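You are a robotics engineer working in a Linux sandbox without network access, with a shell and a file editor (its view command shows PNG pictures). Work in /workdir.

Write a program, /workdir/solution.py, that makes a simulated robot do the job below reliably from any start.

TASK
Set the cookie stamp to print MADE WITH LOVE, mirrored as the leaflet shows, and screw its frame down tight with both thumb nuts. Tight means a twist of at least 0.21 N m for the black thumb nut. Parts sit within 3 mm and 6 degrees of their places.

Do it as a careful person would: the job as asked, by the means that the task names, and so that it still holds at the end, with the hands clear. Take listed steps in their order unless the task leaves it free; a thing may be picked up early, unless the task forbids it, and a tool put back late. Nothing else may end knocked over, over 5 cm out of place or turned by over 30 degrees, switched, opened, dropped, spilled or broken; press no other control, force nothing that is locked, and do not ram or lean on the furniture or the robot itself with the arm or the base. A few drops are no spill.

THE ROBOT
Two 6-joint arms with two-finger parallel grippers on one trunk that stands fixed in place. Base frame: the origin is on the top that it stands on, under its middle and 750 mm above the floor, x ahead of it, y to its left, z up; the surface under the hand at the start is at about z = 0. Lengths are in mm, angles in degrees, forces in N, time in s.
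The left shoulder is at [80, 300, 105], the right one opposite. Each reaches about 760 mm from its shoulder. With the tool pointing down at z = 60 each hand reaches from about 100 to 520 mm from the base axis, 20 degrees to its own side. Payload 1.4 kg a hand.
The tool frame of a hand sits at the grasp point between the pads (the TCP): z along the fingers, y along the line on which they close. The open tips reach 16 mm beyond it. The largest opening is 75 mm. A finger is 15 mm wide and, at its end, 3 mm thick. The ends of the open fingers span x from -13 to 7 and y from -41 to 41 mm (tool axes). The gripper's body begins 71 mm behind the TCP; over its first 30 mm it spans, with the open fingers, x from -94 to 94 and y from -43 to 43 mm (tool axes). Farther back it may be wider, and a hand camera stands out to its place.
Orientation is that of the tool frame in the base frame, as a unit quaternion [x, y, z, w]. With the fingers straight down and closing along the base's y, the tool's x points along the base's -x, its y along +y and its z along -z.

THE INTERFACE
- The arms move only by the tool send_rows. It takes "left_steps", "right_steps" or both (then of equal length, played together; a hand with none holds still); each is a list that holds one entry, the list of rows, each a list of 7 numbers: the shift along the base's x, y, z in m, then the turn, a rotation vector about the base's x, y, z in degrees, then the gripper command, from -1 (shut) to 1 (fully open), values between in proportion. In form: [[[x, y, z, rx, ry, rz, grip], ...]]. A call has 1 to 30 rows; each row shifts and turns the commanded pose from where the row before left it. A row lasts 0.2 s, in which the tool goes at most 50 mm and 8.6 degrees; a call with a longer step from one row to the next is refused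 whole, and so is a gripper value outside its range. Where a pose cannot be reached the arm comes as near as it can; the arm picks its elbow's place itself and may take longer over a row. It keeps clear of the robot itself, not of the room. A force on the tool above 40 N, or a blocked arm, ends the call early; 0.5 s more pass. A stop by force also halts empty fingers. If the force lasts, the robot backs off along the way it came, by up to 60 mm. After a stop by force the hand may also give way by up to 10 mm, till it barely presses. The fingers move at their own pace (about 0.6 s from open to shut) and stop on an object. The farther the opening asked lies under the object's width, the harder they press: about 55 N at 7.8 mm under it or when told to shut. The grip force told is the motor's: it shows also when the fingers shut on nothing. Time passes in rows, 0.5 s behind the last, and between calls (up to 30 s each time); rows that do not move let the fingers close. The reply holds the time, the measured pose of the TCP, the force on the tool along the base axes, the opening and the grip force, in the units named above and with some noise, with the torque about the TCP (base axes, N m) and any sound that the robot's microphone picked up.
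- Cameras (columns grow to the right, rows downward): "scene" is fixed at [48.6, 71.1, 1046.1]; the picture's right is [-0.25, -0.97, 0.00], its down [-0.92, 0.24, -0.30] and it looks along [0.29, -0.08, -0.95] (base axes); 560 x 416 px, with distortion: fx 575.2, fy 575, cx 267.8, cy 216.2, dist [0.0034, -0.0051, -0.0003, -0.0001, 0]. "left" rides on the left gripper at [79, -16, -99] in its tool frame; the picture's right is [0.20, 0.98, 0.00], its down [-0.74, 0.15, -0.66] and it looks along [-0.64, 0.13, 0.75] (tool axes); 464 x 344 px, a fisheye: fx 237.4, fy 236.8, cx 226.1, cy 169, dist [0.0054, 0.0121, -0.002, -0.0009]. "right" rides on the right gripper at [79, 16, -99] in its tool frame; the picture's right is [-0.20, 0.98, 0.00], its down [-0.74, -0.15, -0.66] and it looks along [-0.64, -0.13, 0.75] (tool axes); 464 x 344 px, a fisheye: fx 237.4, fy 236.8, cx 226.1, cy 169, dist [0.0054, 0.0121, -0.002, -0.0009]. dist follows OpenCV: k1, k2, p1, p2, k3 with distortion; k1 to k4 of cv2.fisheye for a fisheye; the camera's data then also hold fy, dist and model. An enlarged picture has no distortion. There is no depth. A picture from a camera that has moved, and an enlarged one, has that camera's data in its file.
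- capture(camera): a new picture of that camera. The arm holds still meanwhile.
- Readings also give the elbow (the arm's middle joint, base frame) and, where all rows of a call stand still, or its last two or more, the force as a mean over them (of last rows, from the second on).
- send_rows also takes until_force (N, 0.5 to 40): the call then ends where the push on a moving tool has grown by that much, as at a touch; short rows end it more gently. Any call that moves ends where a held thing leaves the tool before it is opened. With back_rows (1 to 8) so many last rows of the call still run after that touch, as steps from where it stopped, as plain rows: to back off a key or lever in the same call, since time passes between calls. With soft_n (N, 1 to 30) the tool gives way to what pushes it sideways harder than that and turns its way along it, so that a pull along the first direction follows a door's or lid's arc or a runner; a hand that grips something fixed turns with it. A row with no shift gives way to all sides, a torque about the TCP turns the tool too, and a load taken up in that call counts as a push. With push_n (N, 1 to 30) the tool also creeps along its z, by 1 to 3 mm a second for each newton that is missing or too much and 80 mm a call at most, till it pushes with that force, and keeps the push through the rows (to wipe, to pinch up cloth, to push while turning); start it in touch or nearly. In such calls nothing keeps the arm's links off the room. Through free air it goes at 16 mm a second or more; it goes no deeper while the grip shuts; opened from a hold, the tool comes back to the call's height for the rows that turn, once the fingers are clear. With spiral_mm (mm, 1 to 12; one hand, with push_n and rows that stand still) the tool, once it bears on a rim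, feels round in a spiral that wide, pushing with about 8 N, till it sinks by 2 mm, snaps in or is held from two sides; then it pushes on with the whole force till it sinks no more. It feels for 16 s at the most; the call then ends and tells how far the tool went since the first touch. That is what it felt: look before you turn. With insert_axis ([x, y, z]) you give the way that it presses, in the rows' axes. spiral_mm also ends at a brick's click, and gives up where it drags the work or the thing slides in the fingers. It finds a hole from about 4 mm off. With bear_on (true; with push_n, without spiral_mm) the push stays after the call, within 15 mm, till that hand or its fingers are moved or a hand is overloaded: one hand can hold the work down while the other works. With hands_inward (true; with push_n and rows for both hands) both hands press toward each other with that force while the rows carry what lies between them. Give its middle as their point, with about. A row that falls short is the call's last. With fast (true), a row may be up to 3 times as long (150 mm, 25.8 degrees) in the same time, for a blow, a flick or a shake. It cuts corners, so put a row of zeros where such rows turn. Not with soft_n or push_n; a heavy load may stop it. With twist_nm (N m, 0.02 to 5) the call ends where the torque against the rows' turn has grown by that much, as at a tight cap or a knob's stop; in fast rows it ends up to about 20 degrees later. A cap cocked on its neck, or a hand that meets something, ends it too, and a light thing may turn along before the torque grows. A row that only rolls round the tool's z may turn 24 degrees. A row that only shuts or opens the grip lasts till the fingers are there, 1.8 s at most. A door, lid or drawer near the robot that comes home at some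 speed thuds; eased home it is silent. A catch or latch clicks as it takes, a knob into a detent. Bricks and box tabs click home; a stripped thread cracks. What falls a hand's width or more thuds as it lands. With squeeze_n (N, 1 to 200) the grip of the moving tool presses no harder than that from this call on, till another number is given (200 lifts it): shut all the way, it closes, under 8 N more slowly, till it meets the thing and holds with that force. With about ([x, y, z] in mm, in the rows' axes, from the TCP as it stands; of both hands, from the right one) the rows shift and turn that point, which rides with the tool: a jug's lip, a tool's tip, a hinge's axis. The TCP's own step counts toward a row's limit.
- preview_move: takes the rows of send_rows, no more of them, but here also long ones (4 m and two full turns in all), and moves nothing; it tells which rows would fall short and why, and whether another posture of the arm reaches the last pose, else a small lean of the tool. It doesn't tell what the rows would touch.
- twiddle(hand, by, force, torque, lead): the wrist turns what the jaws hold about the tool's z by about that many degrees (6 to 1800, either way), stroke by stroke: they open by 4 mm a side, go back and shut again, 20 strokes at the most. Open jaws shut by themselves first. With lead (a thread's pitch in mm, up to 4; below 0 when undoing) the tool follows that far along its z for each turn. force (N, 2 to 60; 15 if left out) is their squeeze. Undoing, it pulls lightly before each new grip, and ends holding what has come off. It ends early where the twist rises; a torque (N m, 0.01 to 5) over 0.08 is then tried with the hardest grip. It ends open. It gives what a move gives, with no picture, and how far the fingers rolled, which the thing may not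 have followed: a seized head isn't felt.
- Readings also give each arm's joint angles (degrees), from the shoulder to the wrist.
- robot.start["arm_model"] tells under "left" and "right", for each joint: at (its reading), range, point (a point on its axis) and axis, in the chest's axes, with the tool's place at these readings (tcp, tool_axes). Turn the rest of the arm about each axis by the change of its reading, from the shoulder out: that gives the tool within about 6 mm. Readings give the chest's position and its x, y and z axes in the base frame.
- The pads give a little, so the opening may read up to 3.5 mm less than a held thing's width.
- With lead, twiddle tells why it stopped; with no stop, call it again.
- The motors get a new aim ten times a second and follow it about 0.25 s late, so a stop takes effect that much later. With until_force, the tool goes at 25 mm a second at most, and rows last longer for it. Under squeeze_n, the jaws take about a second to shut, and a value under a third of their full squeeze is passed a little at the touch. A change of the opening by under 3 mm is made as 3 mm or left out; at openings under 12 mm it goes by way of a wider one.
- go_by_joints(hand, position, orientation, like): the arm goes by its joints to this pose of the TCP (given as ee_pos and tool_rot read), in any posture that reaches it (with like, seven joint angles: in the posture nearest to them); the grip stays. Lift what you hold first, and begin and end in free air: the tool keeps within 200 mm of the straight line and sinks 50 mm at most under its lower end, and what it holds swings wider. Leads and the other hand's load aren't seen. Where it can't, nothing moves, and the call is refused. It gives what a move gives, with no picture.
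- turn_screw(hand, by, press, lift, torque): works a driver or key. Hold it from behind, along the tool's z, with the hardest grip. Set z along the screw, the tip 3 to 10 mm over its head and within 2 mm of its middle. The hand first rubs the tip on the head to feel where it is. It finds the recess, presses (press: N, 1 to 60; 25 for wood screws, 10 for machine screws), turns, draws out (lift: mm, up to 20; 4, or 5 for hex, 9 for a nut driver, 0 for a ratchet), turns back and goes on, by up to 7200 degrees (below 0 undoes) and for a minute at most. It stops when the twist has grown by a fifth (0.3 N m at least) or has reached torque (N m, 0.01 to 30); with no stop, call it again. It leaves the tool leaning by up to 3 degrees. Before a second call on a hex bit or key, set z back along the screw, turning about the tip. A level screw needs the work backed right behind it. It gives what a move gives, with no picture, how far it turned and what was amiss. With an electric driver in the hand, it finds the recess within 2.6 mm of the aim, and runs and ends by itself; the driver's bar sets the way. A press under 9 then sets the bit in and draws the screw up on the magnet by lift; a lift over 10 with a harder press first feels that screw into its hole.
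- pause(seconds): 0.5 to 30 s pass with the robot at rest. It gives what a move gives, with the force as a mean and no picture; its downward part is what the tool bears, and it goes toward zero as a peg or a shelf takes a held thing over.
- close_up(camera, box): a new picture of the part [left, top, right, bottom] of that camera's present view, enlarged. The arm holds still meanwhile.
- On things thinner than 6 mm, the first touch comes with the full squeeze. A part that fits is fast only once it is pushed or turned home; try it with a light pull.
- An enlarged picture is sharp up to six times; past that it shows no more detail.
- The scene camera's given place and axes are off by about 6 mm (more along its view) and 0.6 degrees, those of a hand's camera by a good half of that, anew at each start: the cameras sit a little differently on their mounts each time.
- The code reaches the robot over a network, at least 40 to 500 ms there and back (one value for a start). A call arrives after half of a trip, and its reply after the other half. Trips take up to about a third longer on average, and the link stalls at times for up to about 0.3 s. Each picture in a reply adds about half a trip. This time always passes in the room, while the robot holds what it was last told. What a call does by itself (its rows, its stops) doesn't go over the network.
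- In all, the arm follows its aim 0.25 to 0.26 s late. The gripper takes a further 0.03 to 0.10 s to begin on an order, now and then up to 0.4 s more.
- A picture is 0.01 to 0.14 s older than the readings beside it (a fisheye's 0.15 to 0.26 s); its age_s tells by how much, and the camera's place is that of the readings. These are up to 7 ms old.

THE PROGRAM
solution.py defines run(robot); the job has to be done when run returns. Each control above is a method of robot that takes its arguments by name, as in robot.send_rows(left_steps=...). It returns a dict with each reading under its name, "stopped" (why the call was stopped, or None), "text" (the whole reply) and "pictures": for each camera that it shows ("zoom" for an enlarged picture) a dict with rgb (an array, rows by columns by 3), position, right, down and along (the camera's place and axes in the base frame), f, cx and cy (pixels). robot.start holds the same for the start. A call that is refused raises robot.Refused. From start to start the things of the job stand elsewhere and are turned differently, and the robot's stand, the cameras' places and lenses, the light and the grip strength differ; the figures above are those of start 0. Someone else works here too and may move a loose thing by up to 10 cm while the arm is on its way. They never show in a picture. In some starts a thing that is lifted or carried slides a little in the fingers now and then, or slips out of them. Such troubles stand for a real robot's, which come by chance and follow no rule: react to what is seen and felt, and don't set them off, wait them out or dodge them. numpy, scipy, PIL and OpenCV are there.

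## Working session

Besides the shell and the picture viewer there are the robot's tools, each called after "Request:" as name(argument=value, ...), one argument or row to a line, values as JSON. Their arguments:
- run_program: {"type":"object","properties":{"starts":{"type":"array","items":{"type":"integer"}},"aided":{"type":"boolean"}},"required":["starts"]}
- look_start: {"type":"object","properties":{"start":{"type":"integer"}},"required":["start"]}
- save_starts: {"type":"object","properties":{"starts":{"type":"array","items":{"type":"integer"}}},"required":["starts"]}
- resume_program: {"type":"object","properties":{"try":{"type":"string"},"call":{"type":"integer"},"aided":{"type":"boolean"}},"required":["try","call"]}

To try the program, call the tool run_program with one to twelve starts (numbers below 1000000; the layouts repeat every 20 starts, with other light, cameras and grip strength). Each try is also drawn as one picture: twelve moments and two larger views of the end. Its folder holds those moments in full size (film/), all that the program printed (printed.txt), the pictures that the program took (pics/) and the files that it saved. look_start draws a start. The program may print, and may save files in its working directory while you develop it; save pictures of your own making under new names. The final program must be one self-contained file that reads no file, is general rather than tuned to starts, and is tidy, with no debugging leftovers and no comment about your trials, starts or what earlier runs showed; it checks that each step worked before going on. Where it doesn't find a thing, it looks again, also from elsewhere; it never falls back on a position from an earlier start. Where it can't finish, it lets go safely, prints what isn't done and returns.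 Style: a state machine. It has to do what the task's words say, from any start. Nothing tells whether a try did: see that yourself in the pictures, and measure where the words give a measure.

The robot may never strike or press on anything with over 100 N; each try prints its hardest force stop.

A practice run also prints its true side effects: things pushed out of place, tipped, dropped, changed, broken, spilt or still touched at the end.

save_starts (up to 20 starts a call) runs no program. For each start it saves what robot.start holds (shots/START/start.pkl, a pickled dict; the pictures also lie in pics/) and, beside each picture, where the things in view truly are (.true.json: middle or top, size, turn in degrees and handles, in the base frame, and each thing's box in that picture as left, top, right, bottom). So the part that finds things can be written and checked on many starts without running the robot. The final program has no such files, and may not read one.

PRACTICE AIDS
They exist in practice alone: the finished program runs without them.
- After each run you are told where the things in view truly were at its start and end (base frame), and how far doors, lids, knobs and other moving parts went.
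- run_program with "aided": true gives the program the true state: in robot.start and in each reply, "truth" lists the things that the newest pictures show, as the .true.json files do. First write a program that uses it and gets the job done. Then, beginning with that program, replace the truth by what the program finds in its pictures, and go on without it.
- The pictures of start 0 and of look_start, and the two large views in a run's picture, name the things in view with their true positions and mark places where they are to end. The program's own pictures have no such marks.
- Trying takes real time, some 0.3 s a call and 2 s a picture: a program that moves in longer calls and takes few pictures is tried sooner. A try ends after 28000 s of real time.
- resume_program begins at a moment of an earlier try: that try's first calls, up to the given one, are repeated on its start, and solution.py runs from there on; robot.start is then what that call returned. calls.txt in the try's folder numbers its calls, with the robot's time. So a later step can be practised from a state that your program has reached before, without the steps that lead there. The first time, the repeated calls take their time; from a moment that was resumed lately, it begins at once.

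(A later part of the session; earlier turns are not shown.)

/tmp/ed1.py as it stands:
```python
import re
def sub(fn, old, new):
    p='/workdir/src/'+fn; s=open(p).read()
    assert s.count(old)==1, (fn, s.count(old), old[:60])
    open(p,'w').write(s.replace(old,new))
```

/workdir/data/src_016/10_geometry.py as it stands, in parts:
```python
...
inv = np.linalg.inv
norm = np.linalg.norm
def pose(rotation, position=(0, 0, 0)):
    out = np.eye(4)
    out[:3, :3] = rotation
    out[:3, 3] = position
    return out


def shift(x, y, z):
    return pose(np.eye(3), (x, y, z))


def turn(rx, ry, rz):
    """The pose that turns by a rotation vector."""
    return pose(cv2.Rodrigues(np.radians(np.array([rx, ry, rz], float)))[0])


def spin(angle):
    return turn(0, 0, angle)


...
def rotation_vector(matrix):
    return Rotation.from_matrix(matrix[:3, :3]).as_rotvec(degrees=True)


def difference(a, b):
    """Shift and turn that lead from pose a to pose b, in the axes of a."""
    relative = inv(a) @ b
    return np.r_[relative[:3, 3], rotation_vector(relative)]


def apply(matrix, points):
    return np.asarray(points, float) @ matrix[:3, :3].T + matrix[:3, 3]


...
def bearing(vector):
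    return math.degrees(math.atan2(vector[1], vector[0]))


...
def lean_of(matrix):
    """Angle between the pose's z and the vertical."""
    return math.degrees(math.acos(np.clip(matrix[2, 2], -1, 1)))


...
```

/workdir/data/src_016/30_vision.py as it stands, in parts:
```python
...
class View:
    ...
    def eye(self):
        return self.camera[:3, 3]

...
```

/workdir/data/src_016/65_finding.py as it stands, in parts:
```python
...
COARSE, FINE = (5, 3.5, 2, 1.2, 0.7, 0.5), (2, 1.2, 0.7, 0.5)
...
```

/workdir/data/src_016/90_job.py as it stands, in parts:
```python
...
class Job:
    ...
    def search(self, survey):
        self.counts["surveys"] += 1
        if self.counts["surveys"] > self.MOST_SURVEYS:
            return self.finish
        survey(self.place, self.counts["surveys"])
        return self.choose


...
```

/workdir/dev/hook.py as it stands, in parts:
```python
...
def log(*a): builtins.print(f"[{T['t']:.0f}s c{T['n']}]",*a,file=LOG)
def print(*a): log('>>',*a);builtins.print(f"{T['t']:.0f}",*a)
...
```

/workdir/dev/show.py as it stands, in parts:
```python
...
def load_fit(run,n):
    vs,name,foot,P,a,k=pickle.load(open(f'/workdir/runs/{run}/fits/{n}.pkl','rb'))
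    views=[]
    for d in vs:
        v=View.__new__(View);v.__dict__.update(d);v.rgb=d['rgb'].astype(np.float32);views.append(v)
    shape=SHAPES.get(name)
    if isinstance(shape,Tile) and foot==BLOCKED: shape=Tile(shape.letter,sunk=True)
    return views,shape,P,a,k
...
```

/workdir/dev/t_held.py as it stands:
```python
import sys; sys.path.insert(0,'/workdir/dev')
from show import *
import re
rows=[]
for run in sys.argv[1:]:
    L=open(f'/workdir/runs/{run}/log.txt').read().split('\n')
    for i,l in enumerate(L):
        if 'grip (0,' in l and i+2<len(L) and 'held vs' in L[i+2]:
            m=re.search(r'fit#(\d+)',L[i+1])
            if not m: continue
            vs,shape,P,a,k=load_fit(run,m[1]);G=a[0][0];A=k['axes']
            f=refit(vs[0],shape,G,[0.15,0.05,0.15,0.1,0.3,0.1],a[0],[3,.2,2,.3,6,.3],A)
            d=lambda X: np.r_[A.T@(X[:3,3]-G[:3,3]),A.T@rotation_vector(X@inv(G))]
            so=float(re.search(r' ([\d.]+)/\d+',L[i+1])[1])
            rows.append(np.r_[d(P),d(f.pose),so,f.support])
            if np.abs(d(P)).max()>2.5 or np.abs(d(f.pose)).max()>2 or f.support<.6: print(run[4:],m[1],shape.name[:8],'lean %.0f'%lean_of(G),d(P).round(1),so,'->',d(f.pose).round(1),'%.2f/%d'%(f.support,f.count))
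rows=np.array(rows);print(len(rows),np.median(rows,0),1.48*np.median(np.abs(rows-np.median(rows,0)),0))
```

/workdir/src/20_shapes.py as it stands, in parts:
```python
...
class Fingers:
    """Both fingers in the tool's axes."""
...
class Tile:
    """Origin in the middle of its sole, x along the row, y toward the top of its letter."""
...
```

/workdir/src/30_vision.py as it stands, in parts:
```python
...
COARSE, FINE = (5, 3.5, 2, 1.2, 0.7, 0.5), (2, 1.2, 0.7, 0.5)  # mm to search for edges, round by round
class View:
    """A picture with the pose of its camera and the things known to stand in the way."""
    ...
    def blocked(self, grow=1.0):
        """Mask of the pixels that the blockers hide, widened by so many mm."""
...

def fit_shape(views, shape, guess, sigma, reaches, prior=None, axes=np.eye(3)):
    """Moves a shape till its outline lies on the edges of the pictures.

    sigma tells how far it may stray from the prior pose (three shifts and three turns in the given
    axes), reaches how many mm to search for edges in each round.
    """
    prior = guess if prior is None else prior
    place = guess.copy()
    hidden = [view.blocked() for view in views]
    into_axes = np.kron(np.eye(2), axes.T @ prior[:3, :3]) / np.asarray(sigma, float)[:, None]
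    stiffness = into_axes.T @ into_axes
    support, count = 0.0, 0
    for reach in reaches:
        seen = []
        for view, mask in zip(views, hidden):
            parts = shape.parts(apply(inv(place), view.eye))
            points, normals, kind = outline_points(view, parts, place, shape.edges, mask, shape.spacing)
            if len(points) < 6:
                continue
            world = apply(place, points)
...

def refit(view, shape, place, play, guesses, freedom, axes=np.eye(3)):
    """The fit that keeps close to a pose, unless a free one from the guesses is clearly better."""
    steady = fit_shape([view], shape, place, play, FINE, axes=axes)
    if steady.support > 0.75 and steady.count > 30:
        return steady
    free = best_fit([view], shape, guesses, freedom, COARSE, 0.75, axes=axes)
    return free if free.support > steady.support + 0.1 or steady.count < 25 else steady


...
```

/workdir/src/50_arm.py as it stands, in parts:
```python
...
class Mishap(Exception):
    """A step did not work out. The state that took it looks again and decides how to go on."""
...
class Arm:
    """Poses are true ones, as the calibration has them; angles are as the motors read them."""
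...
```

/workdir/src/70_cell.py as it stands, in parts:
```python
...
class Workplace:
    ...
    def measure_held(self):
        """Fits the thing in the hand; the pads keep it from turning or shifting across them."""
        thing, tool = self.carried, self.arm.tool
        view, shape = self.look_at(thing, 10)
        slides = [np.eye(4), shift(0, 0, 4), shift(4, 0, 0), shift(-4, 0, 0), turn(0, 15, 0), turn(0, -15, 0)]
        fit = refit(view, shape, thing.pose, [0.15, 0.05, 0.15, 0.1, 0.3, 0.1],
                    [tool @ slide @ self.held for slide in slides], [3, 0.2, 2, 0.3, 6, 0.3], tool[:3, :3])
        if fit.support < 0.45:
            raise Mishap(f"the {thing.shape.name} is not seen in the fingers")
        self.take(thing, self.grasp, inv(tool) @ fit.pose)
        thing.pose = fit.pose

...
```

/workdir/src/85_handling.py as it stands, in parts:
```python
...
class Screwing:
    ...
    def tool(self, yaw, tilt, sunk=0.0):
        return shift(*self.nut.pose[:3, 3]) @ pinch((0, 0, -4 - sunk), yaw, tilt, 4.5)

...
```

View /workdir/view/a.png

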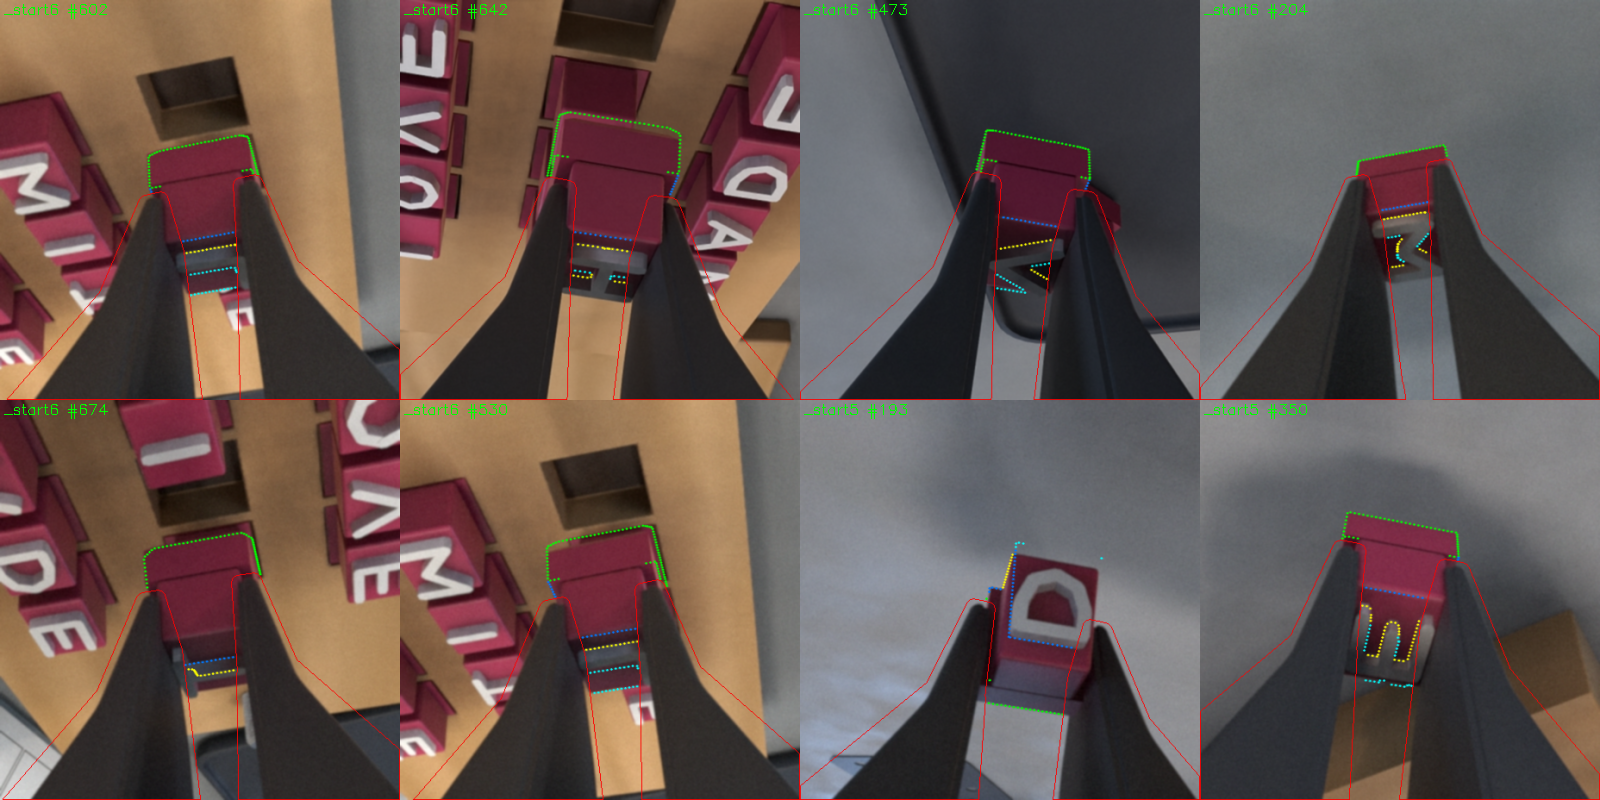

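```bash
cd /workdir; cat > /tmp/e.py <<'EOF'
exec(open('/tmp/ed1.py').read())
sub('70_cell.py','''        """Fits the thing in the hand; the pads keep it from turning or shifting across them."""''',
'''        """Fits the thing in the hand. It may sink or swing between the pads, but hardly shifts sideways."""''')
sub('70_cell.py','''        slides = [np.eye(4), shift(0, 0, 4), shift(4, 0, 0), shift(-4, 0, 0), turn(0, 15, 0), turn(0, -15, 0)]
        fit = refit(view, shape, thing.pose, [0.15, 0.05, 0.15, 0.1, 0.3, 0.1],
                    [tool @ slide @ self.held for slide in slides], [3, 0.2, 2, 0.3, 6, 0.3], tool[:3, :3])
''','''        slides = [np.eye(4), shift(0, 0, 4), shift(4, 0, 0), shift(-4, 0, 0), turn(0, 15, 0), turn(0, -15, 0)]
        fit = refit(view, shape, thing.pose, [0.04, 0.05, 0.4, 0.1, 0.2, 0.1], [tool @ slide @ self.held for slide in slides],
                    [0.3, 0.2, 2, 0.3, 3, 0.3], spin(bearing(tool[:3, 1]) - 90)[:3, :3])
''')
EOF
python /tmp/e.py
sed -i 's/f=refit(vs\[0\],shape,G,.*/f=refit(vs[0],shape,G,[0.04,0.05,0.4,0.1,0.2,0.1],a[0],[.3,.2,2,.3,3,.3],spin(bearing(A[:,1])-90)[:3,:3]);A=spin(bearing(A[:,1])-90)[:3,:3]/; s/if np.abs(d(P)).max()>2.5 or /if /; s/np.abs(d(f.pose)).max()>2 or/np.abs(d(f.pose)*[2,2,1,1,1,1]).max()>2 or/' dev/t_held.py
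python dev/t_held.py 016_start1 016_start3 016_start5 016_start6 016_start9 016_start18 2>&1 | cut -c1-150 | tail -30
```

```text
start5 245 tile H lean 1 [ 1.5  0.3 -0.8  0.3  0.8 -0. ] 0.73 -> [ 3.2  0.4 -2.9  0.   1.4 -0.2] 0.71/115
start5 298 tile M lean 0 [ 1.4 -0.  -1.3  0.4  1.   0.5] 0.81 -> [ 1.2 -0.  -0.8  0.1  0.   0.1] 0.85/123
start5 350 tile E lean 1 [ 1.   0.3 -1.   0.4  2.5 -0.4] 0.81 -> [ 2.7  0.5 -3.9 -0.2  3.  -0.4] 0.69/128
start5 455 thumb nu lean 179 [-1.3 -0.1 -0.8 -0.2  1.1  0.7] 1.0 -> [-1.3 -0.1 -0.8 -0.1  1.   0.5] 0.99/89
start5 458 thumb nu lean 179 [-1.6  0.  -0.5 -0.2  0.6 -0.4] 1.0 -> [-1.3 -0.3  0.2 -0.2 -2.4 -0.2] 0.87/87
start5 480 thumb nu lean 1 [ 1.4 -0.2 -0.5 -0.  -0.3  0.1] 0.97 -> [ 1.2 -0.2 -0.2 -0.  -0.2  0. ] 0.98/121
start5 558 thumb nu lean 1 [-0.9  0.2  0.6 -0.1  2.8  0.1] 0.87 -> [-0.8  0.2  0.4  0.   2.8 -0. ] 0.88/120
start6 193 tile A lean 0 [ 1.6 -0.1 -1.4 -0.2  0.6 -0.6] 0.85 -> [ 1.3  0.  -0.9 -0.  -0.2 -0.3] 0.79/126
start6 204 tile M lean 1 [ 2.1  0.  -0.6  0.4  0.1  0.4] 0.97 -> [ 1.1  0.1  1.4 -0.2 -1.   0.1] 0.81/99
start6 207 tile M lean 1 [ 1.5  0.  -0.7  0.3  0.4 -0.1] 0.78 -> [ 1.6  0.  -0.7  0.1 -0.1 -0.1] 0.77/121
start6 226 tile D lean 1 [ 1.4  0.2 -0.2  0.4  0.5  0.3] 0.76 -> [ 1.8  0.1 -0.5  0.2  0.1  0.1] 0.78/121
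start6 343 tile T lean 2 [ 2.2  1.1 -0.8  0.7  1.7  1.1] 0.74 -> [ 3.2  0.9 -1.5 -0.1  1.8 -0.3] 0.70/125
start6 418 tile I lean 1 [ 1.5  0.1 -1.3  1.1  2.1  0.4] 0.88 -> [ 1.1  0.1 -0.4  0.3 -0.1 -0.2] 0.75/114
start6 473 tile V lean 1 [ 2.6  0.1 -0.8 -0.4  0.5 -1.3] 0.71 -> [ 3.8  0.4 -2.3  0.3  1.9 -0.5] 0.67/123
start6 488 tile O lean 2 [ 0.6  0.2 -0.7  0.3  1.2 -0.2] 0.89 -> [ 0.9  0.1 -0.9  0.1  2.2 -0.3] 0.86/146
start6 512 tile L lean 0 [ 1.9 -0.  -0.7 -2.3  1.5 -1.6] 0.77 -> [ 2.7  0.4 -1.7 -0.1  1.3 -0.2] 0.66/97
start6 530 tile L lean 1 [-2.8  0.9  0.9  0.6  2.3  0.3] 0.75 -> [-2.7  0.8  0.9  0.2  2.3 -0. ] 0.72/132
start6 602 tile L lean 0 [ 3.8 -0.2 -2.6  0.   1.1  0.6] 0.74 -> [ 4.2 -0.3 -3.  -0.1  0.9  0.2] 0.72/120
start6 642 tile H lean 2 [-4.9 -0.8  3.3 -0.4  2.2  1.6] 0.73 -> [-3.7 -0.7  2.4 -0.2  2.3  0.5] 0.70/130
start6 645 tile H lean 1 [ 1.   0.1 -0.5  0.3  0.4  0.2] 0.83 -> [ 1.2  0.  -0.6  0.1 -0.2 -0. ] 0.82/118
start6 674 tile T lean 1 [-4.   0.8  2.  -0.5 17.4 -1.5] 0.82 -> [-3.9  0.7  1.8 -0.1  3.8 -0.6] 0.67/123
start6 680 tile T lean 1 [ 1.3  0.  -0.5  1.3  0.3  0.8] 0.8 -> [ 1.7 -0.1 -0.8  0.3  0.4  0.2] 0.78/115
start9 71 tile E lean 0 [ 1.5  0.1 -0.8 -0.2  2.9 -0.4] 0.8 -> [ 2.7  0.5 -3.  -0.2  3.3 -0.2] 0.81/113
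start9 123 tile T lean 1 [ 0.9  0.2 -1.1 -0.7  1.5 -0.6] 0.74 -> [ 1.2  0.4 -1.5 -0.1  1.5 -0.1] 0.84/110
start9 192 tile O lean 0 [ 1.6  0.1 -0.5 -0.3  0.1 -0.3] 0.87 -> [ 1.3  0.1  0.3 -0.  -0.9 -0.1] 0.85/145
start9 251 thumb nu lean 178 [ 1.6 -0.1  0.  -0.1 -0.5  0.2] 1.0 -> [ 1.4 -0.1  0.3  0.1  0.2  0.2] 1.00/79
start9 269 thumb nu lean 180 [ 1.9 -0.1  0.1  0.1 -1.2  0.2] 1.0 -> [ 1.3 -0.1  0.7 -0.1  0.6  0. ] 1.00/55
start9 272 thumb nu lean 179 [ 1.4  0.3 -0.4 -0.2 -0.9 -0.4] 1.0 -> [ 1.2  0.3 -0.2  0.   0.1 -0.2] 1.00/59
start18 49 tile E lean 1 [ 1.   0.2  0.2  0.1 -0.3  0.5] 0.88 -> [ 1.1  0.1 -0.2 -0.1 -0.4  0.3] 0.80/119
210 [ 0.23 -0.05 -0.08  0.04  0.26  0.02  0.02  0.    0.09  0.02 -0.11  0.01  0.86  0.84] [0.77 0.3  0.71 0.49 0.7  0.44 0.09 0.24 0.7  0.09 0.31 0.12
```

```bash
cd /workdir; cat > /tmp/e.py <<'EOF'
exec(open('/tmp/ed1.py').read())
sub('30_vision.py','''def fit_shape(views, shape, guess, sigma, reaches, prior=None, axes=np.eye(3)):
    """Moves a shape till its outline lies on the edges of the pictures.

    sigma tells how far it may stray from the prior pose (three shifts and three turns in the given
    axes), reaches how many mm to search for edges in each round.
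    """
    prior = guess if prior is None else prior
    place = guess.copy()
    hidden = [view.blocked() for view in views]
    into_axes = np.kron(np.eye(2), axes.T @ prior[:3, :3]) / np.asarray(sigma, float)[:, None]
    stiffness = into_axes.T @ into_axes
''','''def fit_shape(views, shape, guess, sigma, reaches, prior=None, pivot=None):
    """Moves a shape till its outline lies on the edges of the pictures.

    sigma tells how freely it may stray from the prior pose: three shifts and three turns, in the
    base's axes or those of a pivot. reaches tells how many mm to search for edges in each round.
    """
    prior = guess if prior is None else prior
    place = guess.copy()
    hidden = [view.blocked() for view in views]
    local = pose(prior[:3, :3]) if pivot is None else inv(pivot) @ prior
    straying = np.kron(np.eye(2), local[:3, :3])
    straying[:3, 3:] = np.radians(np.cross(local[:3, 3], local[:3, :3].T).T)
    stiffness = straying.T @ np.diag(np.asarray(sigma, float) ** -2) @ straying
''')
sub('30_vision.py','freedom, axes=np.eye(3)):','freedom, pivot=None):')
sub('30_vision.py','play, FINE, axes=axes)','play, FINE, pivot=pivot)')
sub('30_vision.py','COARSE, 0.75, axes=axes)','COARSE, 0.75, pivot=pivot)')
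s=open('/workdir/src/70_cell.py').read()
a=s.index('        slides = [np.eye(4), shift(0, 0, 4)');b=s.index('        if fit.support < 0.45:')
s=s[:a]+'''        pads = shift(*apply(tool, [0, 0, Fingers.TIP - 4])) @ spin(bearing(tool[:3, 1]) - 90)
        slid = [pads @ shift(0, 0, -sunk) @ turn(0, swung, 0) @ inv(pads) @ thing.pose
                for sunk, swung in ((0, 0), (4, 0), (0, 12), (0, -12), (8, 0))]
        fit = refit(view, shape, thing.pose, [0.04, 0.05, 0.4, 0.1, 0.2, 0.1], slid, [0.04, 0.05, 2, 0.2, 2, 0.2], pads)
'''+s[b:]
open('/workdir/src/70_cell.py','w').write(s)
EOF
python /tmp/e.py
cat > dev/t_held.py <<'EOF'
import sys; sys.path.insert(0,'/workdir/dev')
from show import *
import re
rows=[]
for run in sys.argv[1:]:
    L=open(f'/workdir/runs/{run}/log.txt').read().split('\n')
    for i,l in enumerate(L):
        if 'grip (0,' in l and i+2<len(L) and 'held vs' in L[i+2]:
            m=re.search(r'fit#(\d+)',L[i+1])
            if not m: continue
            vs,shape,P,a,k=load_fit(run,m[1]);G=a[0][0];A=k['axes']
            # tool origin from the guess that turns about it
            M=a[0][4]@inv(G);M2=a[0][5]@inv(G);t=np.linalg.lstsq(np.eye(3)-M[:3,:3],M[:3,3],rcond=1e-3)[0];t=t+A[:,1]*((vs[0].blockers[0].mean(0)+vs[0].blockers[1].mean(0))/2-t)@A[:,1][:,None]*1 if 0 else t+A[:,1]*(((vs[0].blockers[0].mean(0)+vs[0].blockers[1].mean(0))/2-t)@A[:,1])
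            tool=pose(A,t)
            pads = shift(*apply(tool, [0, 0, Fingers.TIP - 4])) @ spin(bearing(tool[:3, 1]) - 90)
            slid = [pads @ shift(0, 0, -sunk) @ turn(0, swung, 0) @ inv(pads) @ G for sunk, swung in ((0, 0), (4, 0), (0, 12), (0, -12), (8, 0))]
            f = refit(vs[0], shape, G, [0.04, 0.05, 0.4, 0.1, 0.2, 0.1], slid, [0.04, 0.05, 2, 0.2, 2, 0.2], pads)
            A=pads[:3,:3];d=lambda X: np.r_[A.T@(X[:3,3]-G[:3,3]),A.T@rotation_vector(X@inv(G))]
            so=float(re.search(r' ([\d.]+)/\d+',L[i+1])[1])
            rows.append(np.r_[d(P),d(f.pose),so,f.support])
            if np.abs(d(f.pose)*[2,2,.7,1,1,1]).max()>2.2 or f.support<.55: print(run[4:],m[1],shape.name[:8],'lean %.0f'%lean_of(G),d(P).round(1),so,'->',d(f.pose).round(1),'%.2f/%d'%(f.support,f.count))
rows=np.array(rows);print(len(rows),np.median(rows,0),1.48*np.median(np.abs(rows-np.median(rows,0)),0),sep='\n')
EOF
python dev/t_held.py 016_start1 016_start3 016_start5 016_start6 016_start9 016_start18 2>&1 | cut -c1-150 | tail -30
```

```text
start1 432 frame lean 3 [ 0.  -0.8 -7.8 -3.8  5.   0.5] 0.82 -> [ -0.9  -0.1 -10.5  -0.2   3.3  -0. ] 0.76/470
start1 442 thumb nu lean 178 [ 1.6 -0.2  0.1 -0.5 -0.7  0.5] 1.0 -> [-0.5 -0.1  2.5 -0.   5.   0.1] 0.70/74
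start1 532 thumb nu lean 91 [-1.4 -0.3  0.7 -0.   0.1  0.8] 0.83 -> [-0.  -0.1  0.2 -0.   0.   0. ] 0.53/148
start1 535 thumb nu lean 178 [-1.1 -0.3 -0.4 -1.3 -0.6  0.3] 0.99 -> [  1.    0.   -0.7  -0.1 -12.3   0.3] 0.71/96
start1 706 thumb nu lean 178 [ 0.8  0.1 -0.1  1.2 -0.   0.3] 0.99 -> [ 0.6  0.1  2.1 -0.  -2.7  0.3] 0.76/88
start5 138 tile M lean 1 [ 1.3 -0.  -0.9 -0.2  0.7 -0.6] 0.65 -> [-0.   0.   1.   0.   0.1 -0.1] 0.55/119
start5 145 tile wit lean 92 [ -1.4  -0.2   1.4  -1.8 -11.8  -2.7] 0.71 -> [-0.1 -0.  -0.6 -0.1  2.3  0.2] 0.81/97
start5 151 tile wit lean 91 [-1.6 -0.   1.6 -1.6 -8.4 -1.8] 0.78 -> [ 0.5  0.1  0.7  0.4 -8.7  0.1] 0.89/103
start5 163 tile wit lean 91 [-1.8 -0.1  1.8 -1.2 -8.4 -2.3] 0.82 -> [ 0.3  0.1  1.   0.4 -8.6 -0.1] 0.82/97
start5 169 tile wit lean 91 [-1.1 -0.1  1.9 -1.4 -8.6 -2.5] 0.8 -> [ 0.3  0.1  1.2  0.3 -8.8 -0.1] 0.80/97
start5 181 tile wit lean 91 [-0.9 -0.1  1.9 -1.5 -8.6 -2.3] 0.78 -> [ 0.3  0.1  1.3  0.3 -8.6  0.1] 0.81/95
start5 193 tile wit lean 91 [-1.1 -0.1  1.3 -1.4 -8.5 -1.8] 0.83 -> [ 0.2  0.   0.8  0.4 -8.5  0.3] 0.81/97
start5 223 tile wit lean 91 [-1.  -0.1  1.2 -1.5 -8.3 -2.2] 0.79 -> [ 0.2  0.   0.7  0.3 -8.4  0.1] 0.79/95
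start5 235 tile wit lean 91 [ 0.6  0.2 -0.4 -0.2  2.   0.6] 0.9 -> [ 0.3  0.   0.7  0.3 -8.6  0.1] 0.80/98
start5 350 tile E lean 1 [ 1.   0.3 -1.   0.4  2.5 -0.4] 0.81 -> [ 0.8  0.1  0.6  0.2 -2.4 -0.1] 0.68/149
start5 436 thumb nu lean 174 [-1.   0.3 -0.   1.7  2.7  0.1] 1.0 -> [-1.5 -0.1 -0.5 -0.2  5.5  0.1] 0.99/92
start5 455 thumb nu lean 179 [-1.3 -0.1 -0.8 -0.2  1.1  0.7] 1.0 -> [ 1.  -0.1 -3.4 -0.  -8.8  0. ] 0.75/77
start5 458 thumb nu lean 179 [-1.6  0.  -0.5 -0.2  0.6 -0.4] 1.0 -> [  1.    0.   -1.8  -0.1 -12.1  -0.1] 0.51/78
start6 343 tile T lean 2 [ 2.2  1.1 -0.8  0.7  1.7  1.1] 0.74 -> [ 1.   0.3  0.8  0.5 -2.8 -0.1] 0.65/125
start6 473 tile V lean 1 [ 2.6  0.1 -0.8 -0.4  0.5 -1.3] 0.71 -> [ 0.9  0.1  1.6  0.2 -2.4 -0.4] 0.63/123
start6 530 tile L lean 1 [-2.8  0.9  0.9  0.6  2.3  0.3] 0.75 -> [ 1.1 -0.  -0.2 -0.1 -3.3  0.1] 0.55/132
start6 602 tile L lean 0 [ 3.8 -0.2 -2.6  0.   1.1  0.6] 0.74 -> [  3.3  -0.1  -0.6  -0.2 -11.   -0. ] 0.60/121
start6 674 tile T lean 1 [-4.   0.8  2.  -0.5 17.4 -1.5] 0.82 -> [ 1.2  0.   0.3  0.1 -3.9 -0.1] 0.58/117
start9 71 tile E lean 0 [ 1.5  0.1 -0.8 -0.2  2.9 -0.4] 0.8 -> [ 1.3 -0.   1.  -0.  -3.5 -0.1] 0.64/137
start9 251 thumb nu lean 178 [ 1.6 -0.1  0.  -0.1 -0.5  0.2] 1.0 -> [-0.5 -0.   2.6  0.1  5.  -0.2] 0.65/75
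start9 269 thumb nu lean 180 [ 1.9 -0.1  0.1  0.1 -1.2  0.2] 1.0 -> [-0.5  0.   2.8  0.1  4.4 -0.2] 0.75/53
start9 272 thumb nu lean 179 [ 1.4  0.3 -0.4 -0.2 -0.9 -0.4] 1.0 -> [-0.4  0.   1.8 -0.1  4.4  0.2] 0.84/57
210
[ 0.23 -0.05 -0.08  0.04  0.26  0.02  0.04 -0.01  0.3   0.03 -0.18 -0.02  0.86  0.8 ]
[0.77 0.3  0.71 0.49 0.7  0.44 0.12 0.15 0.59 0.08 0.36 0.05 0.15 0.17]
```

```bash
cd /workdir; sed -i 's/if steady.support > 0.75 and steady.count > 30:/if steady.support > 0.68 and steady.count > 30:/; s/free.support > steady.support + 0.1 or/free.support > steady.support + 0.22 or/' src/30_vision.py
sed -i 's/slid, \[0.04, 0.05, 2, 0.2, 2, 0.2\], pads/slid, [0.15, 0.1, 2, 0.2, 1, 0.2], pads/' src/70_cell.py dev/t_held.py
python dev/t_held.py 016_start1 016_start3 016_start5 016_start6 016_start9 016_start18 2>&1 | cut -c1-150 | tail -30
```

```text
start1 106 tile A lean 2 [ 2.7 -0.1  0.2 -1.7 -0.2 -2. ] 0.74 -> [-0.   0.1  1.5 -0.   0.1  0. ] 0.52/110
start1 135 tile M lean 1 [ 4.3 -0.6 -2.9 -1.  -0.2 -2.3] 0.73 -> [ 1.4  0.4  0.1  0.4 -3.2 -0.2] 0.61/113
start1 165 tile M lean 1 [ 3.9 -0.6 -2.5 -1.  -0.  -2.5] 0.75 -> [ 2.4  0.3 -0.3  0.1 -7.7 -0.2] 0.62/112
start1 180 tile M lean 2 [ 4.1 -0.5 -2.4 -0.8 -0.2 -2.4] 0.76 -> [ 2.5  0.3 -0.   0.2 -7.9 -0.2] 0.59/113
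start1 196 tile M lean 1 [-1.2  1.3  2.6  1.8 -4.5  0.6] 0.77 -> [ 2.5  0.3 -0.1  0.2 -8.1 -0.2] 0.61/114
start1 216 tile M lean 2 [ 4.5 -0.3 -2.9 -0.1  0.2 -2.3] 0.76 -> [ 0.2  0.1  0.7 -0.  -0.4 -0. ] 0.39/120
start1 432 frame lean 3 [ 0.  -0.8 -7.8 -3.8  5.   0.5] 0.82 -> [ -1.   -0.1 -10.4  -0.2   3.1  -0.1] 0.75/469
start1 535 thumb nu lean 178 [-1.1 -0.3 -0.4 -1.3 -0.6  0.3] 0.99 -> [-0.8  0.  -0.4 -0.1 -2.6  0.2] 0.98/101
start5 138 tile M lean 1 [ 1.3 -0.  -0.9 -0.2  0.7 -0.6] 0.65 -> [-0.   0.   1.   0.   0.1 -0.1] 0.55/119
start5 163 tile wit lean 91 [-1.8 -0.1  1.8 -1.2 -8.4 -2.3] 0.82 -> [ 0.1  0.2 -0.1  0.1  2.2  0.1] 0.85/95
start5 235 tile wit lean 91 [ 0.6  0.2 -0.4 -0.2  2.   0.6] 0.9 -> [ 0.2  0.1 -0.3  0.1  2.2  0.3] 0.82/93
start5 455 thumb nu lean 179 [-1.3 -0.1 -0.8 -0.2  1.1  0.7] 1.0 -> [-1.3 -0.1 -1.1 -0.1  1.5  0.4] 1.00/89
start5 458 thumb nu lean 179 [-1.6  0.  -0.5 -0.2  0.6 -0.4] 1.0 -> [-1.6  0.  -0.5 -0.1  0.5 -0.2] 1.00/76
start6 343 tile T lean 2 [ 2.2  1.1 -0.8  0.7  1.7  1.1] 0.74 -> [ 0.1  0.1  1.1  0.1 -0.2 -0. ] 0.54/123
start6 473 tile V lean 1 [ 2.6  0.1 -0.8 -0.4  0.5 -1.3] 0.71 -> [ 1.   0.1  1.5  0.2 -2.3 -0.4] 0.63/123
start6 512 tile L lean 0 [ 1.9 -0.  -0.7 -2.3  1.5 -1.6] 0.77 -> [-0.   0.1  1.6  0.   0.2 -0. ] 0.46/99
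start6 530 tile L lean 1 [-2.8  0.9  0.9  0.6  2.3  0.3] 0.75 -> [-0.9  0.4 -0.8  0.2  2.8 -0. ] 0.56/135
start6 602 tile L lean 0 [ 3.8 -0.2 -2.6  0.   1.1  0.6] 0.74 -> [  3.3  -0.1  -0.6  -0.1 -11.   -0. ] 0.60/121
start6 674 tile T lean 1 [-4.   0.8  2.  -0.5 17.4 -1.5] 0.82 -> [ 0.2  0.1  0.7  0.1 -0.5 -0. ] 0.47/114
start9 251 thumb nu lean 178 [ 1.6 -0.1  0.  -0.1 -0.5  0.2] 1.0 -> [ 0.5 -0.   1.3  0.1  2.3 -0. ] 0.79/77
start9 269 thumb nu lean 180 [ 1.9 -0.1  0.1  0.1 -1.2  0.2] 1.0 -> [ 0.3  0.   1.9  0.1  2.7 -0.2] 0.96/54
210
[ 0.23 -0.05 -0.08  0.04  0.26  0.02  0.03 -0.01  0.26  0.04 -0.14 -0.01  0.86  0.8 ]
[0.77 0.3  0.71 0.49 0.7  0.44 0.11 0.16 0.58 0.07 0.32 0.05 0.15 0.19]
```

```bash
cd /workdir; awk '/PICK tile M/{f=1} f&&n<42{print;n++}' runs/016_start1/log.txt | grep -v "settle\|block" | cut -c1-130; python dev/show.py a.png 016_start1:134,135,215,216,105,106 016_start6:511,512
```

```text
[688s c330] PICK tile M [437.7 270.5  -3. ] 48 left (13.7, [-0.01, -0.0, -1.0]) cpu 36
[700s c334]     fit#117 tile M 0.97/235 [436.9 267.8  -0.1] yaw 1.0 lean 0.4
[710s c338]     grip (0, 25) 13.3 tool [435.2 266.8  30.5] F [ 1.2 -0.7  0.1]
[712s c340]     fit#118 tile M 0.86/121 [436.  267.4  26. ] yaw 1.2 lean 1.8
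[712s c340]     held vs grasp [-0.4  0.3  3.2 -0.8  1.3 -0.4]
[730s c347]     touch_down above aim 3.7
[732s c348]     grip (23,) 23.0 tool [190.3 -17.1  33.6] F [0.4 0.1 0.8]
[734s c350]     fit#119 tile M 0.93/254 [188.6 -17.8   2.7] yaw -120.9 lean 0.5
[734s c350] STATE 350
[734s c350] PICK tile M [188.6 -17.8   2.7] 19 right (13.7, [0.17, 0.29, -0.94]) cpu 36
[750s c354]     fit#120 tile M 0.93/251 [190.3 -16.5   2.5] yaw -120.7 lean 1.7
[760s c358]     grip (0, 25) 13.3 tool [186.9 -22.9  30.9] F [-0.9 -0.6  0.3]
[762s c360]     fit#121 tile M 0.80/111 [190.9 -17.1  35.1] yaw -120.5 lean 1.5
[762s c360]     held vs grasp [-1.8 -0.1 -0.6 -0.1  0.2 -0.5]
[770s c363]     fit#122 tile M 0.72/104 [ 281.  -147.2   55.9] yaw -126.4 lean 3.7
[770s c363]     held vs grasp [-0.   0.7 -4.9 -0.3 -3.3  0.5]
[775s c366]     fit#124 tile M 0.71/108 [ 283.8 -145.1   29.5] yaw -126.4 lean 2.7
[775s c366]     held vs grasp [-1.3 -0.2 -1.6  1.2 -0.6  0.7]
[779s c369]     held vs grasp [-1.4 -0.2 -1.5  1.  -0.6  0.5]
[783s c372]     held vs grasp [-1.4 -0.2 -1.4  1.1 -0.5  0.5]
[783s c373]     lined up [ 1.  -0.   0.   0.2 -0.1 -0.4]
[787s c375]     touch_down above aim 1.6
[789s c376]     grip (23,) 23.0 tool [ 278.7 -151.1   48.2] F [-0.3 -0.5 -0.4]
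[791s c379]     fit#129 tile M 0.89/201 [ 280.5 -147.5   21.1] yaw -125.5 lean 1.4
[791s c379] >> Setback: the tile M does not sit right.
```

View /workdir/view/a.png

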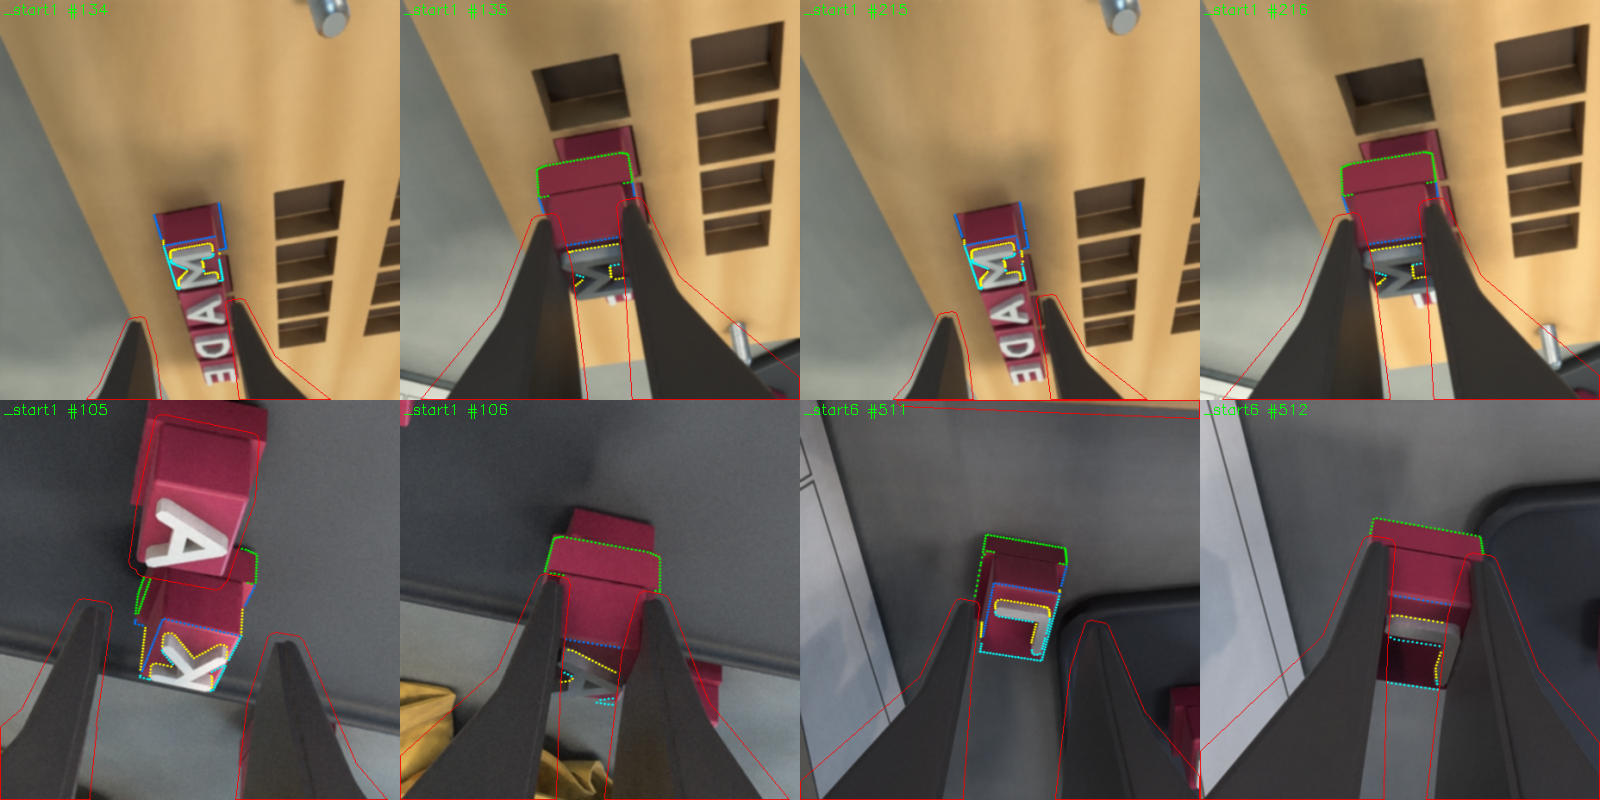

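```bash
cd /workdir; cat > /tmp/e.py <<'EOF'
exec(open('/tmp/ed1.py').read())
s=open('/workdir/src/70_cell.py').read()
a=s.index('        slid = [pads');b=s.index('            raise Mishap(f"the {thing.shape.name} is not seen in the fingers")')
s=s[:a]+'''        sunk = [shift(0, 0, -depth) @ thing.pose for depth in (0, 3.5, 7)]
        fit = refit(view, shape, thing.pose, [0.04, 0.05, 0.4, 0.1, 0.2, 0.1], sunk, [0.2, 0.1, 2, 0.2, 0.5, 0.2], pads)
        if fit.support < 0.35:
'''+s[b:]
open('/workdir/src/70_cell.py','w').write(s)
sub('70_cell.py','It may sink or swing between the pads, but hardly shifts sideways.','It may sink between the pads, but hardly shifts or turns otherwise.')
EOF
python /tmp/e.py
sed -i 's/^            slid = .*/            slid=[shift(0, 0, -depth) @ G for depth in (0, 3.5, 7)]/; s/slid, \[0.15, 0.1, 2, 0.2, 1, 0.2\], pads/slid, [0.2, 0.1, 2, 0.2, .5, 0.2], pads/' dev/t_held.py
python dev/t_held.py 016_start1 016_start3 016_start5 016_start6 016_start9 016_start18 2>&1 | cut -c1-150 | tail -30
```

```text
start1 98 tile D lean 1 [ 1.6  0.1 -1.1 -0.3  0.8 -0.3] 0.83 -> [ 1.2 -0.   0.4  0.  -1.5  0.1] 0.78/144
start1 106 tile A lean 2 [ 2.7 -0.1  0.2 -1.7 -0.2 -2. ] 0.74 -> [-0.   0.1  1.5 -0.   0.1  0. ] 0.52/110
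start1 135 tile M lean 1 [ 4.3 -0.6 -2.9 -1.  -0.2 -2.3] 0.73 -> [ 0.2 -0.   0.5 -0.1 -0.5  0. ] 0.31/118
start1 165 tile M lean 1 [ 3.9 -0.6 -2.5 -1.  -0.  -2.5] 0.75 -> [ 0.1 -0.   0.5 -0.1 -0.4  0. ] 0.36/112
start1 180 tile M lean 2 [ 4.1 -0.5 -2.4 -0.8 -0.2 -2.4] 0.76 -> [ 0.2 -0.   0.7 -0.1 -0.5  0. ] 0.36/111
start1 196 tile M lean 1 [-1.2  1.3  2.6  1.8 -4.5  0.6] 0.77 -> [ 0.7 -0.   0.6 -0.2 -1.6 -0.1] 0.53/106
start1 216 tile M lean 2 [ 4.5 -0.3 -2.9 -0.1  0.2 -2.3] 0.76 -> [ 0.2  0.1  0.7 -0.  -0.4 -0. ] 0.39/120
start1 432 frame lean 3 [ 0.  -0.8 -7.8 -3.8  5.   0.5] 0.82 -> [-0.6 -0.2 -9.1 -0.2  1.7  0. ] 0.59/467
start1 442 thumb nu lean 178 [ 1.6 -0.2  0.1 -0.5 -0.7  0.5] 1.0 -> [ 1.1 -0.1  0.6 -0.1  0.4  0.3] 1.00/80
start5 138 tile M lean 1 [ 1.3 -0.  -0.9 -0.2  0.7 -0.6] 0.65 -> [-0.   0.   1.   0.   0.1 -0.1] 0.55/119
start5 455 thumb nu lean 179 [-1.3 -0.1 -0.8 -0.2  1.1  0.7] 1.0 -> [-1.3 -0.  -0.6 -0.1  0.7  0.3] 1.00/80
start5 458 thumb nu lean 179 [-1.6  0.  -0.5 -0.2  0.6 -0.4] 1.0 -> [-1.6  0.  -0.5 -0.1  0.4 -0.2] 1.00/76
start6 343 tile T lean 2 [ 2.2  1.1 -0.8  0.7  1.7  1.1] 0.74 -> [ 0.1  0.1  1.1  0.1 -0.2 -0. ] 0.54/123
start6 512 tile L lean 0 [ 1.9 -0.  -0.7 -2.3  1.5 -1.6] 0.77 -> [-0.   0.1  1.6  0.   0.2 -0. ] 0.46/99
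start6 530 tile L lean 1 [-2.8  0.9  0.9  0.6  2.3  0.3] 0.75 -> [-0.1  0.1 -0.7  0.1  0.2 -0. ] 0.33/134
start6 674 tile T lean 1 [-4.   0.8  2.  -0.5 17.4 -1.5] 0.82 -> [ 0.2  0.1  0.7  0.1 -0.5 -0. ] 0.47/114
start9 251 thumb nu lean 178 [ 1.6 -0.1  0.  -0.1 -0.5  0.2] 1.0 -> [ 1.3 -0.1  0.4  0.   0.2  0.1] 1.00/78
start9 269 thumb nu lean 180 [ 1.9 -0.1  0.1  0.1 -1.2  0.2] 1.0 -> [ 1.2 -0.   0.8 -0.   0.5 -0. ] 1.00/56
210
[ 0.23 -0.05 -0.08  0.04  0.26  0.02  0.03 -0.02  0.28  0.03 -0.14 -0.01  0.86  0.81]
[0.77 0.3  0.71 0.49 0.7  0.44 0.11 0.15 0.54 0.06 0.32 0.05 0.15 0.2 ]
```

```bash
cd /workdir; sed -i 's/sunk, \[0.2, 0.1, 2, 0.2, 0.5, 0.2\], pads/sunk, [1.5, 0.4, 2, 1, 1.5, 1], pads/' src/70_cell.py;  sed -i 's/slid, \[0.2, 0.1, 2, 0.2, .5, 0.2\], pads/slid, [1.5, 0.4, 2, 1, 1.5, 1], pads/' dev/t_held.py
python dev/t_held.py 016_start1 016_start3 016_start5 016_start6 016_start9 016_start18 2>&1 | cut -c1-150 | grep -v "thumb nu lean 1[78]"| tail -30
```

```text
start1 216 tile M lean 2 [ 4.5 -0.3 -2.9 -0.1  0.2 -2.3] 0.76 -> [ 5.1 -0.3 -3.4  0.1 -0.2 -1.7] 0.78/125
start1 267 tile M lean 0 [ 1.1  0.2 -0.5  0.7  0.6 -0. ] 0.8 -> [ 1.6  0.3 -1.1  0.8  0.3 -0. ] 0.83/103
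start1 384 tile E lean 0 [ 3.8 -0.3 -2.6 -1.6  1.9  0. ] 0.83 -> [ 3.2 -0.6 -1.6 -1.7  1.  -0.4] 0.80/128
start1 432 frame lean 3 [ 0.  -0.8 -7.8 -3.8  5.   0.5] 0.82 -> [-0.4 -0.7 -8.4 -2.9  4.1  0.1] 0.84/463
start1 532 thumb nu lean 91 [-1.4 -0.3  0.7 -0.   0.1  0.8] 0.83 -> [-1.4 -0.3  0.7 -0.1  0.1  0.8] 0.83/144
start3 250 tile I lean 1 [ 1.1  0.  -1.6 -1.1  1.5 -0.1] 1.0 -> [ 1.6  0.2 -2.4 -0.9  1.4  0. ] 1.00/104
start5 62 tile A lean 0 [ 2.   0.  -2.5 -1.2  1.8 -1.2] 0.84 -> [ 1.8  0.2 -1.3  0.9 -0.5  0. ] 0.85/120
start5 138 tile M lean 1 [ 1.3 -0.  -0.9 -0.2  0.7 -0.6] 0.65 -> [-0.   0.   1.   0.   0.1 -0.1] 0.55/119
start5 169 tile wit lean 91 [-1.1 -0.1  1.9 -1.4 -8.6 -2.5] 0.8 -> [ 1.4  0.3 -0.2 -0.1  1.5  0.3] 0.87/94
start5 193 tile wit lean 91 [-1.1 -0.1  1.3 -1.4 -8.5 -1.8] 0.83 -> [ 0.4  0.2  0.7  0.8 -8.5  0.8] 0.86/92
start5 211 tile wit lean 91 [-0.7 -0.   1.6 -1.2 -8.5 -1.9] 0.83 -> [ 2.3  0.3 -0.6  0.4  2.   0.6] 0.86/101
start5 223 tile wit lean 91 [-1.  -0.1  1.2 -1.5 -8.3 -2.2] 0.79 -> [ 1.8  0.3 -1.  -0.1  2.   0.4] 0.90/97
start5 235 tile wit lean 91 [ 0.6  0.2 -0.4 -0.2  2.   0.6] 0.9 -> [ 1.5  0.3 -0.8 -0.1  2.   0.4] 0.88/91
start5 467 thumb nu lean 92 [-1.2  0.2  1.1  0.4  1.8 -0.1] 0.8 -> [-1.2  0.2  1.1  0.4  1.7 -0.1] 0.80/140
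start5 558 thumb nu lean 1 [-0.9  0.2  0.6 -0.1  2.8  0.1] 0.87 -> [-0.9  0.2  0.6 -0.2  2.7  0. ] 0.88/120
start6 193 tile A lean 0 [ 1.6 -0.1 -1.4 -0.2  0.6 -0.6] 0.85 -> [ 2.1 -0.2 -1.9 -0.2  0.3 -0.5] 0.83/127
start6 204 tile M lean 1 [ 2.1  0.  -0.6  0.4  0.1  0.4] 0.97 -> [ 2.5 -0.  -1.1  0.4 -0.1  0.4] 0.99/100
start6 343 tile T lean 2 [ 2.2  1.1 -0.8  0.7  1.7  1.1] 0.74 -> [ 3.   1.2 -1.4  0.5  1.7  1. ] 0.77/124
start6 418 tile I lean 1 [ 1.5  0.1 -1.3  1.1  2.1  0.4] 0.88 -> [ 1.8 -0.  -1.5  0.8  0.7  0.2] 0.88/114
start6 473 tile V lean 1 [ 2.6  0.1 -0.8 -0.4  0.5 -1.3] 0.71 -> [ 3.   0.2 -1.1 -0.8 -0.4 -1.5] 0.79/123
start6 512 tile L lean 0 [ 1.9 -0.  -0.7 -2.3  1.5 -1.6] 0.77 -> [-0.   0.1  1.6  0.   0.2 -0. ] 0.46/99
start6 530 tile L lean 1 [-2.8  0.9  0.9  0.6  2.3  0.3] 0.75 -> [-2.   0.8  0.3  0.7  2.1  0.3] 0.71/136
start6 602 tile L lean 0 [ 3.8 -0.2 -2.6  0.   1.1  0.6] 0.74 -> [ 4.4 -0.3 -3.1 -0.1  0.8  0.6] 0.74/120
start6 674 tile T lean 1 [-4.   0.8  2.  -0.5 17.4 -1.5] 0.82 -> [ 4.  -0.9 -2.9 -0.2  1.2 -1.3] 0.74/118
start9 71 tile E lean 0 [ 1.5  0.1 -0.8 -0.2  2.9 -0.4] 0.8 -> [ 2.1  0.3 -1.6 -0.1  1.7 -0.3] 0.82/124
start9 192 tile O lean 0 [ 1.6  0.1 -0.5 -0.3  0.1 -0.3] 0.87 -> [ 2.   0.2 -1.  -0.2 -0.2 -0.3] 0.95/145
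start18 49 tile E lean 1 [ 1.   0.2  0.2  0.1 -0.3  0.5] 0.88 -> [ 1.2  0.7 -0.5  1.1 -0.3  0.7] 0.82/119
210
[ 0.23 -0.05 -0.08  0.04  0.26  0.02  0.04 -0.02  0.16  0.03 -0.12 -0.01  0.86  0.83]
[0.77 0.3  0.71 0.49 0.7  0.44 0.12 0.24 0.64 0.08 0.31 0.05 0.15 0.18]
```

```bash
cd /workdir; cat > dev/a_bias2.py <<'EOF'
import sys; sys.path.insert(0,'/workdir/dev')
from show import *
import collections
items=pickle.load(open('/workdir/data/seated.pkl','rb'))
byl=collections.defaultdict(list);byr=collections.defaultdict(list);sup=[]
for r,vd,l,S,P in items:
    v=View.__new__(View);v.__dict__.update(vd);sh=Tile(l,sunk=True)
    f=fit_shape([v],sh,S,[4,4,2.5,2.5,2.5,8],COARSE[1:]+(.5,))
    g=fit_shape([v],sh,S,sh.PLAY,FINE)
    c=apply(S,[0,0,20]);ray=c-v.eye;d=norm(ray);al=(apply(f.pose,[0,0,20])-c)@ray/d
    byl[l].append(al);byr[r].append(al);sup.append([f.support,g.support,*difference(S,g.pose)])
for k,x in [*byl.items(),*byr.items()]: print(k,len(x),'%.2f +- %.2f'%(np.mean(x),np.std(x)))
sup=np.array(sup);print(np.percentile(sup,[0,5,50,95,100],axis=0))
EOF
python dev/a_bias2.py
```

```text
E 11 -1.08 +- 0.57
D 6 -0.07 +- 0.80
A 6 0.04 +- 1.02
M 9 -0.52 +- 0.74
H 6 0.67 +- 1.25
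T 6 0.44 +- 0.81
I 4 0.72 +- 1.11
V 4 -0.53 +- 0.93
O 4 -1.58 +- 0.64
L 4 -0.35 +- 0.88
016_start1 13 -0.48 +- 1.12
016_start3 6 0.26 +- 0.77
016_start5 12 -0.88 +- 0.87
016_start6 14 -0.44 +- 0.98
016_start9 12 0.32 +- 1.21
016_start18 3 0.17 +- 0.58
[[ 0.78  0.74 -0.93 -0.45 -0.01 -0.09 -0.04 -1.32]
 [ 0.8   0.8  -0.57 -0.35 -0.01 -0.06 -0.04 -0.58]
 [ 0.91  0.9   0.02 -0.03 -0.    0.01  0.   -0.08]
 [ 0.96  0.96  0.68  0.32  0.01  0.07  0.05  0.41]
 [ 0.97  0.97  0.8   0.79  0.01  0.08  0.06  1.31]]
```

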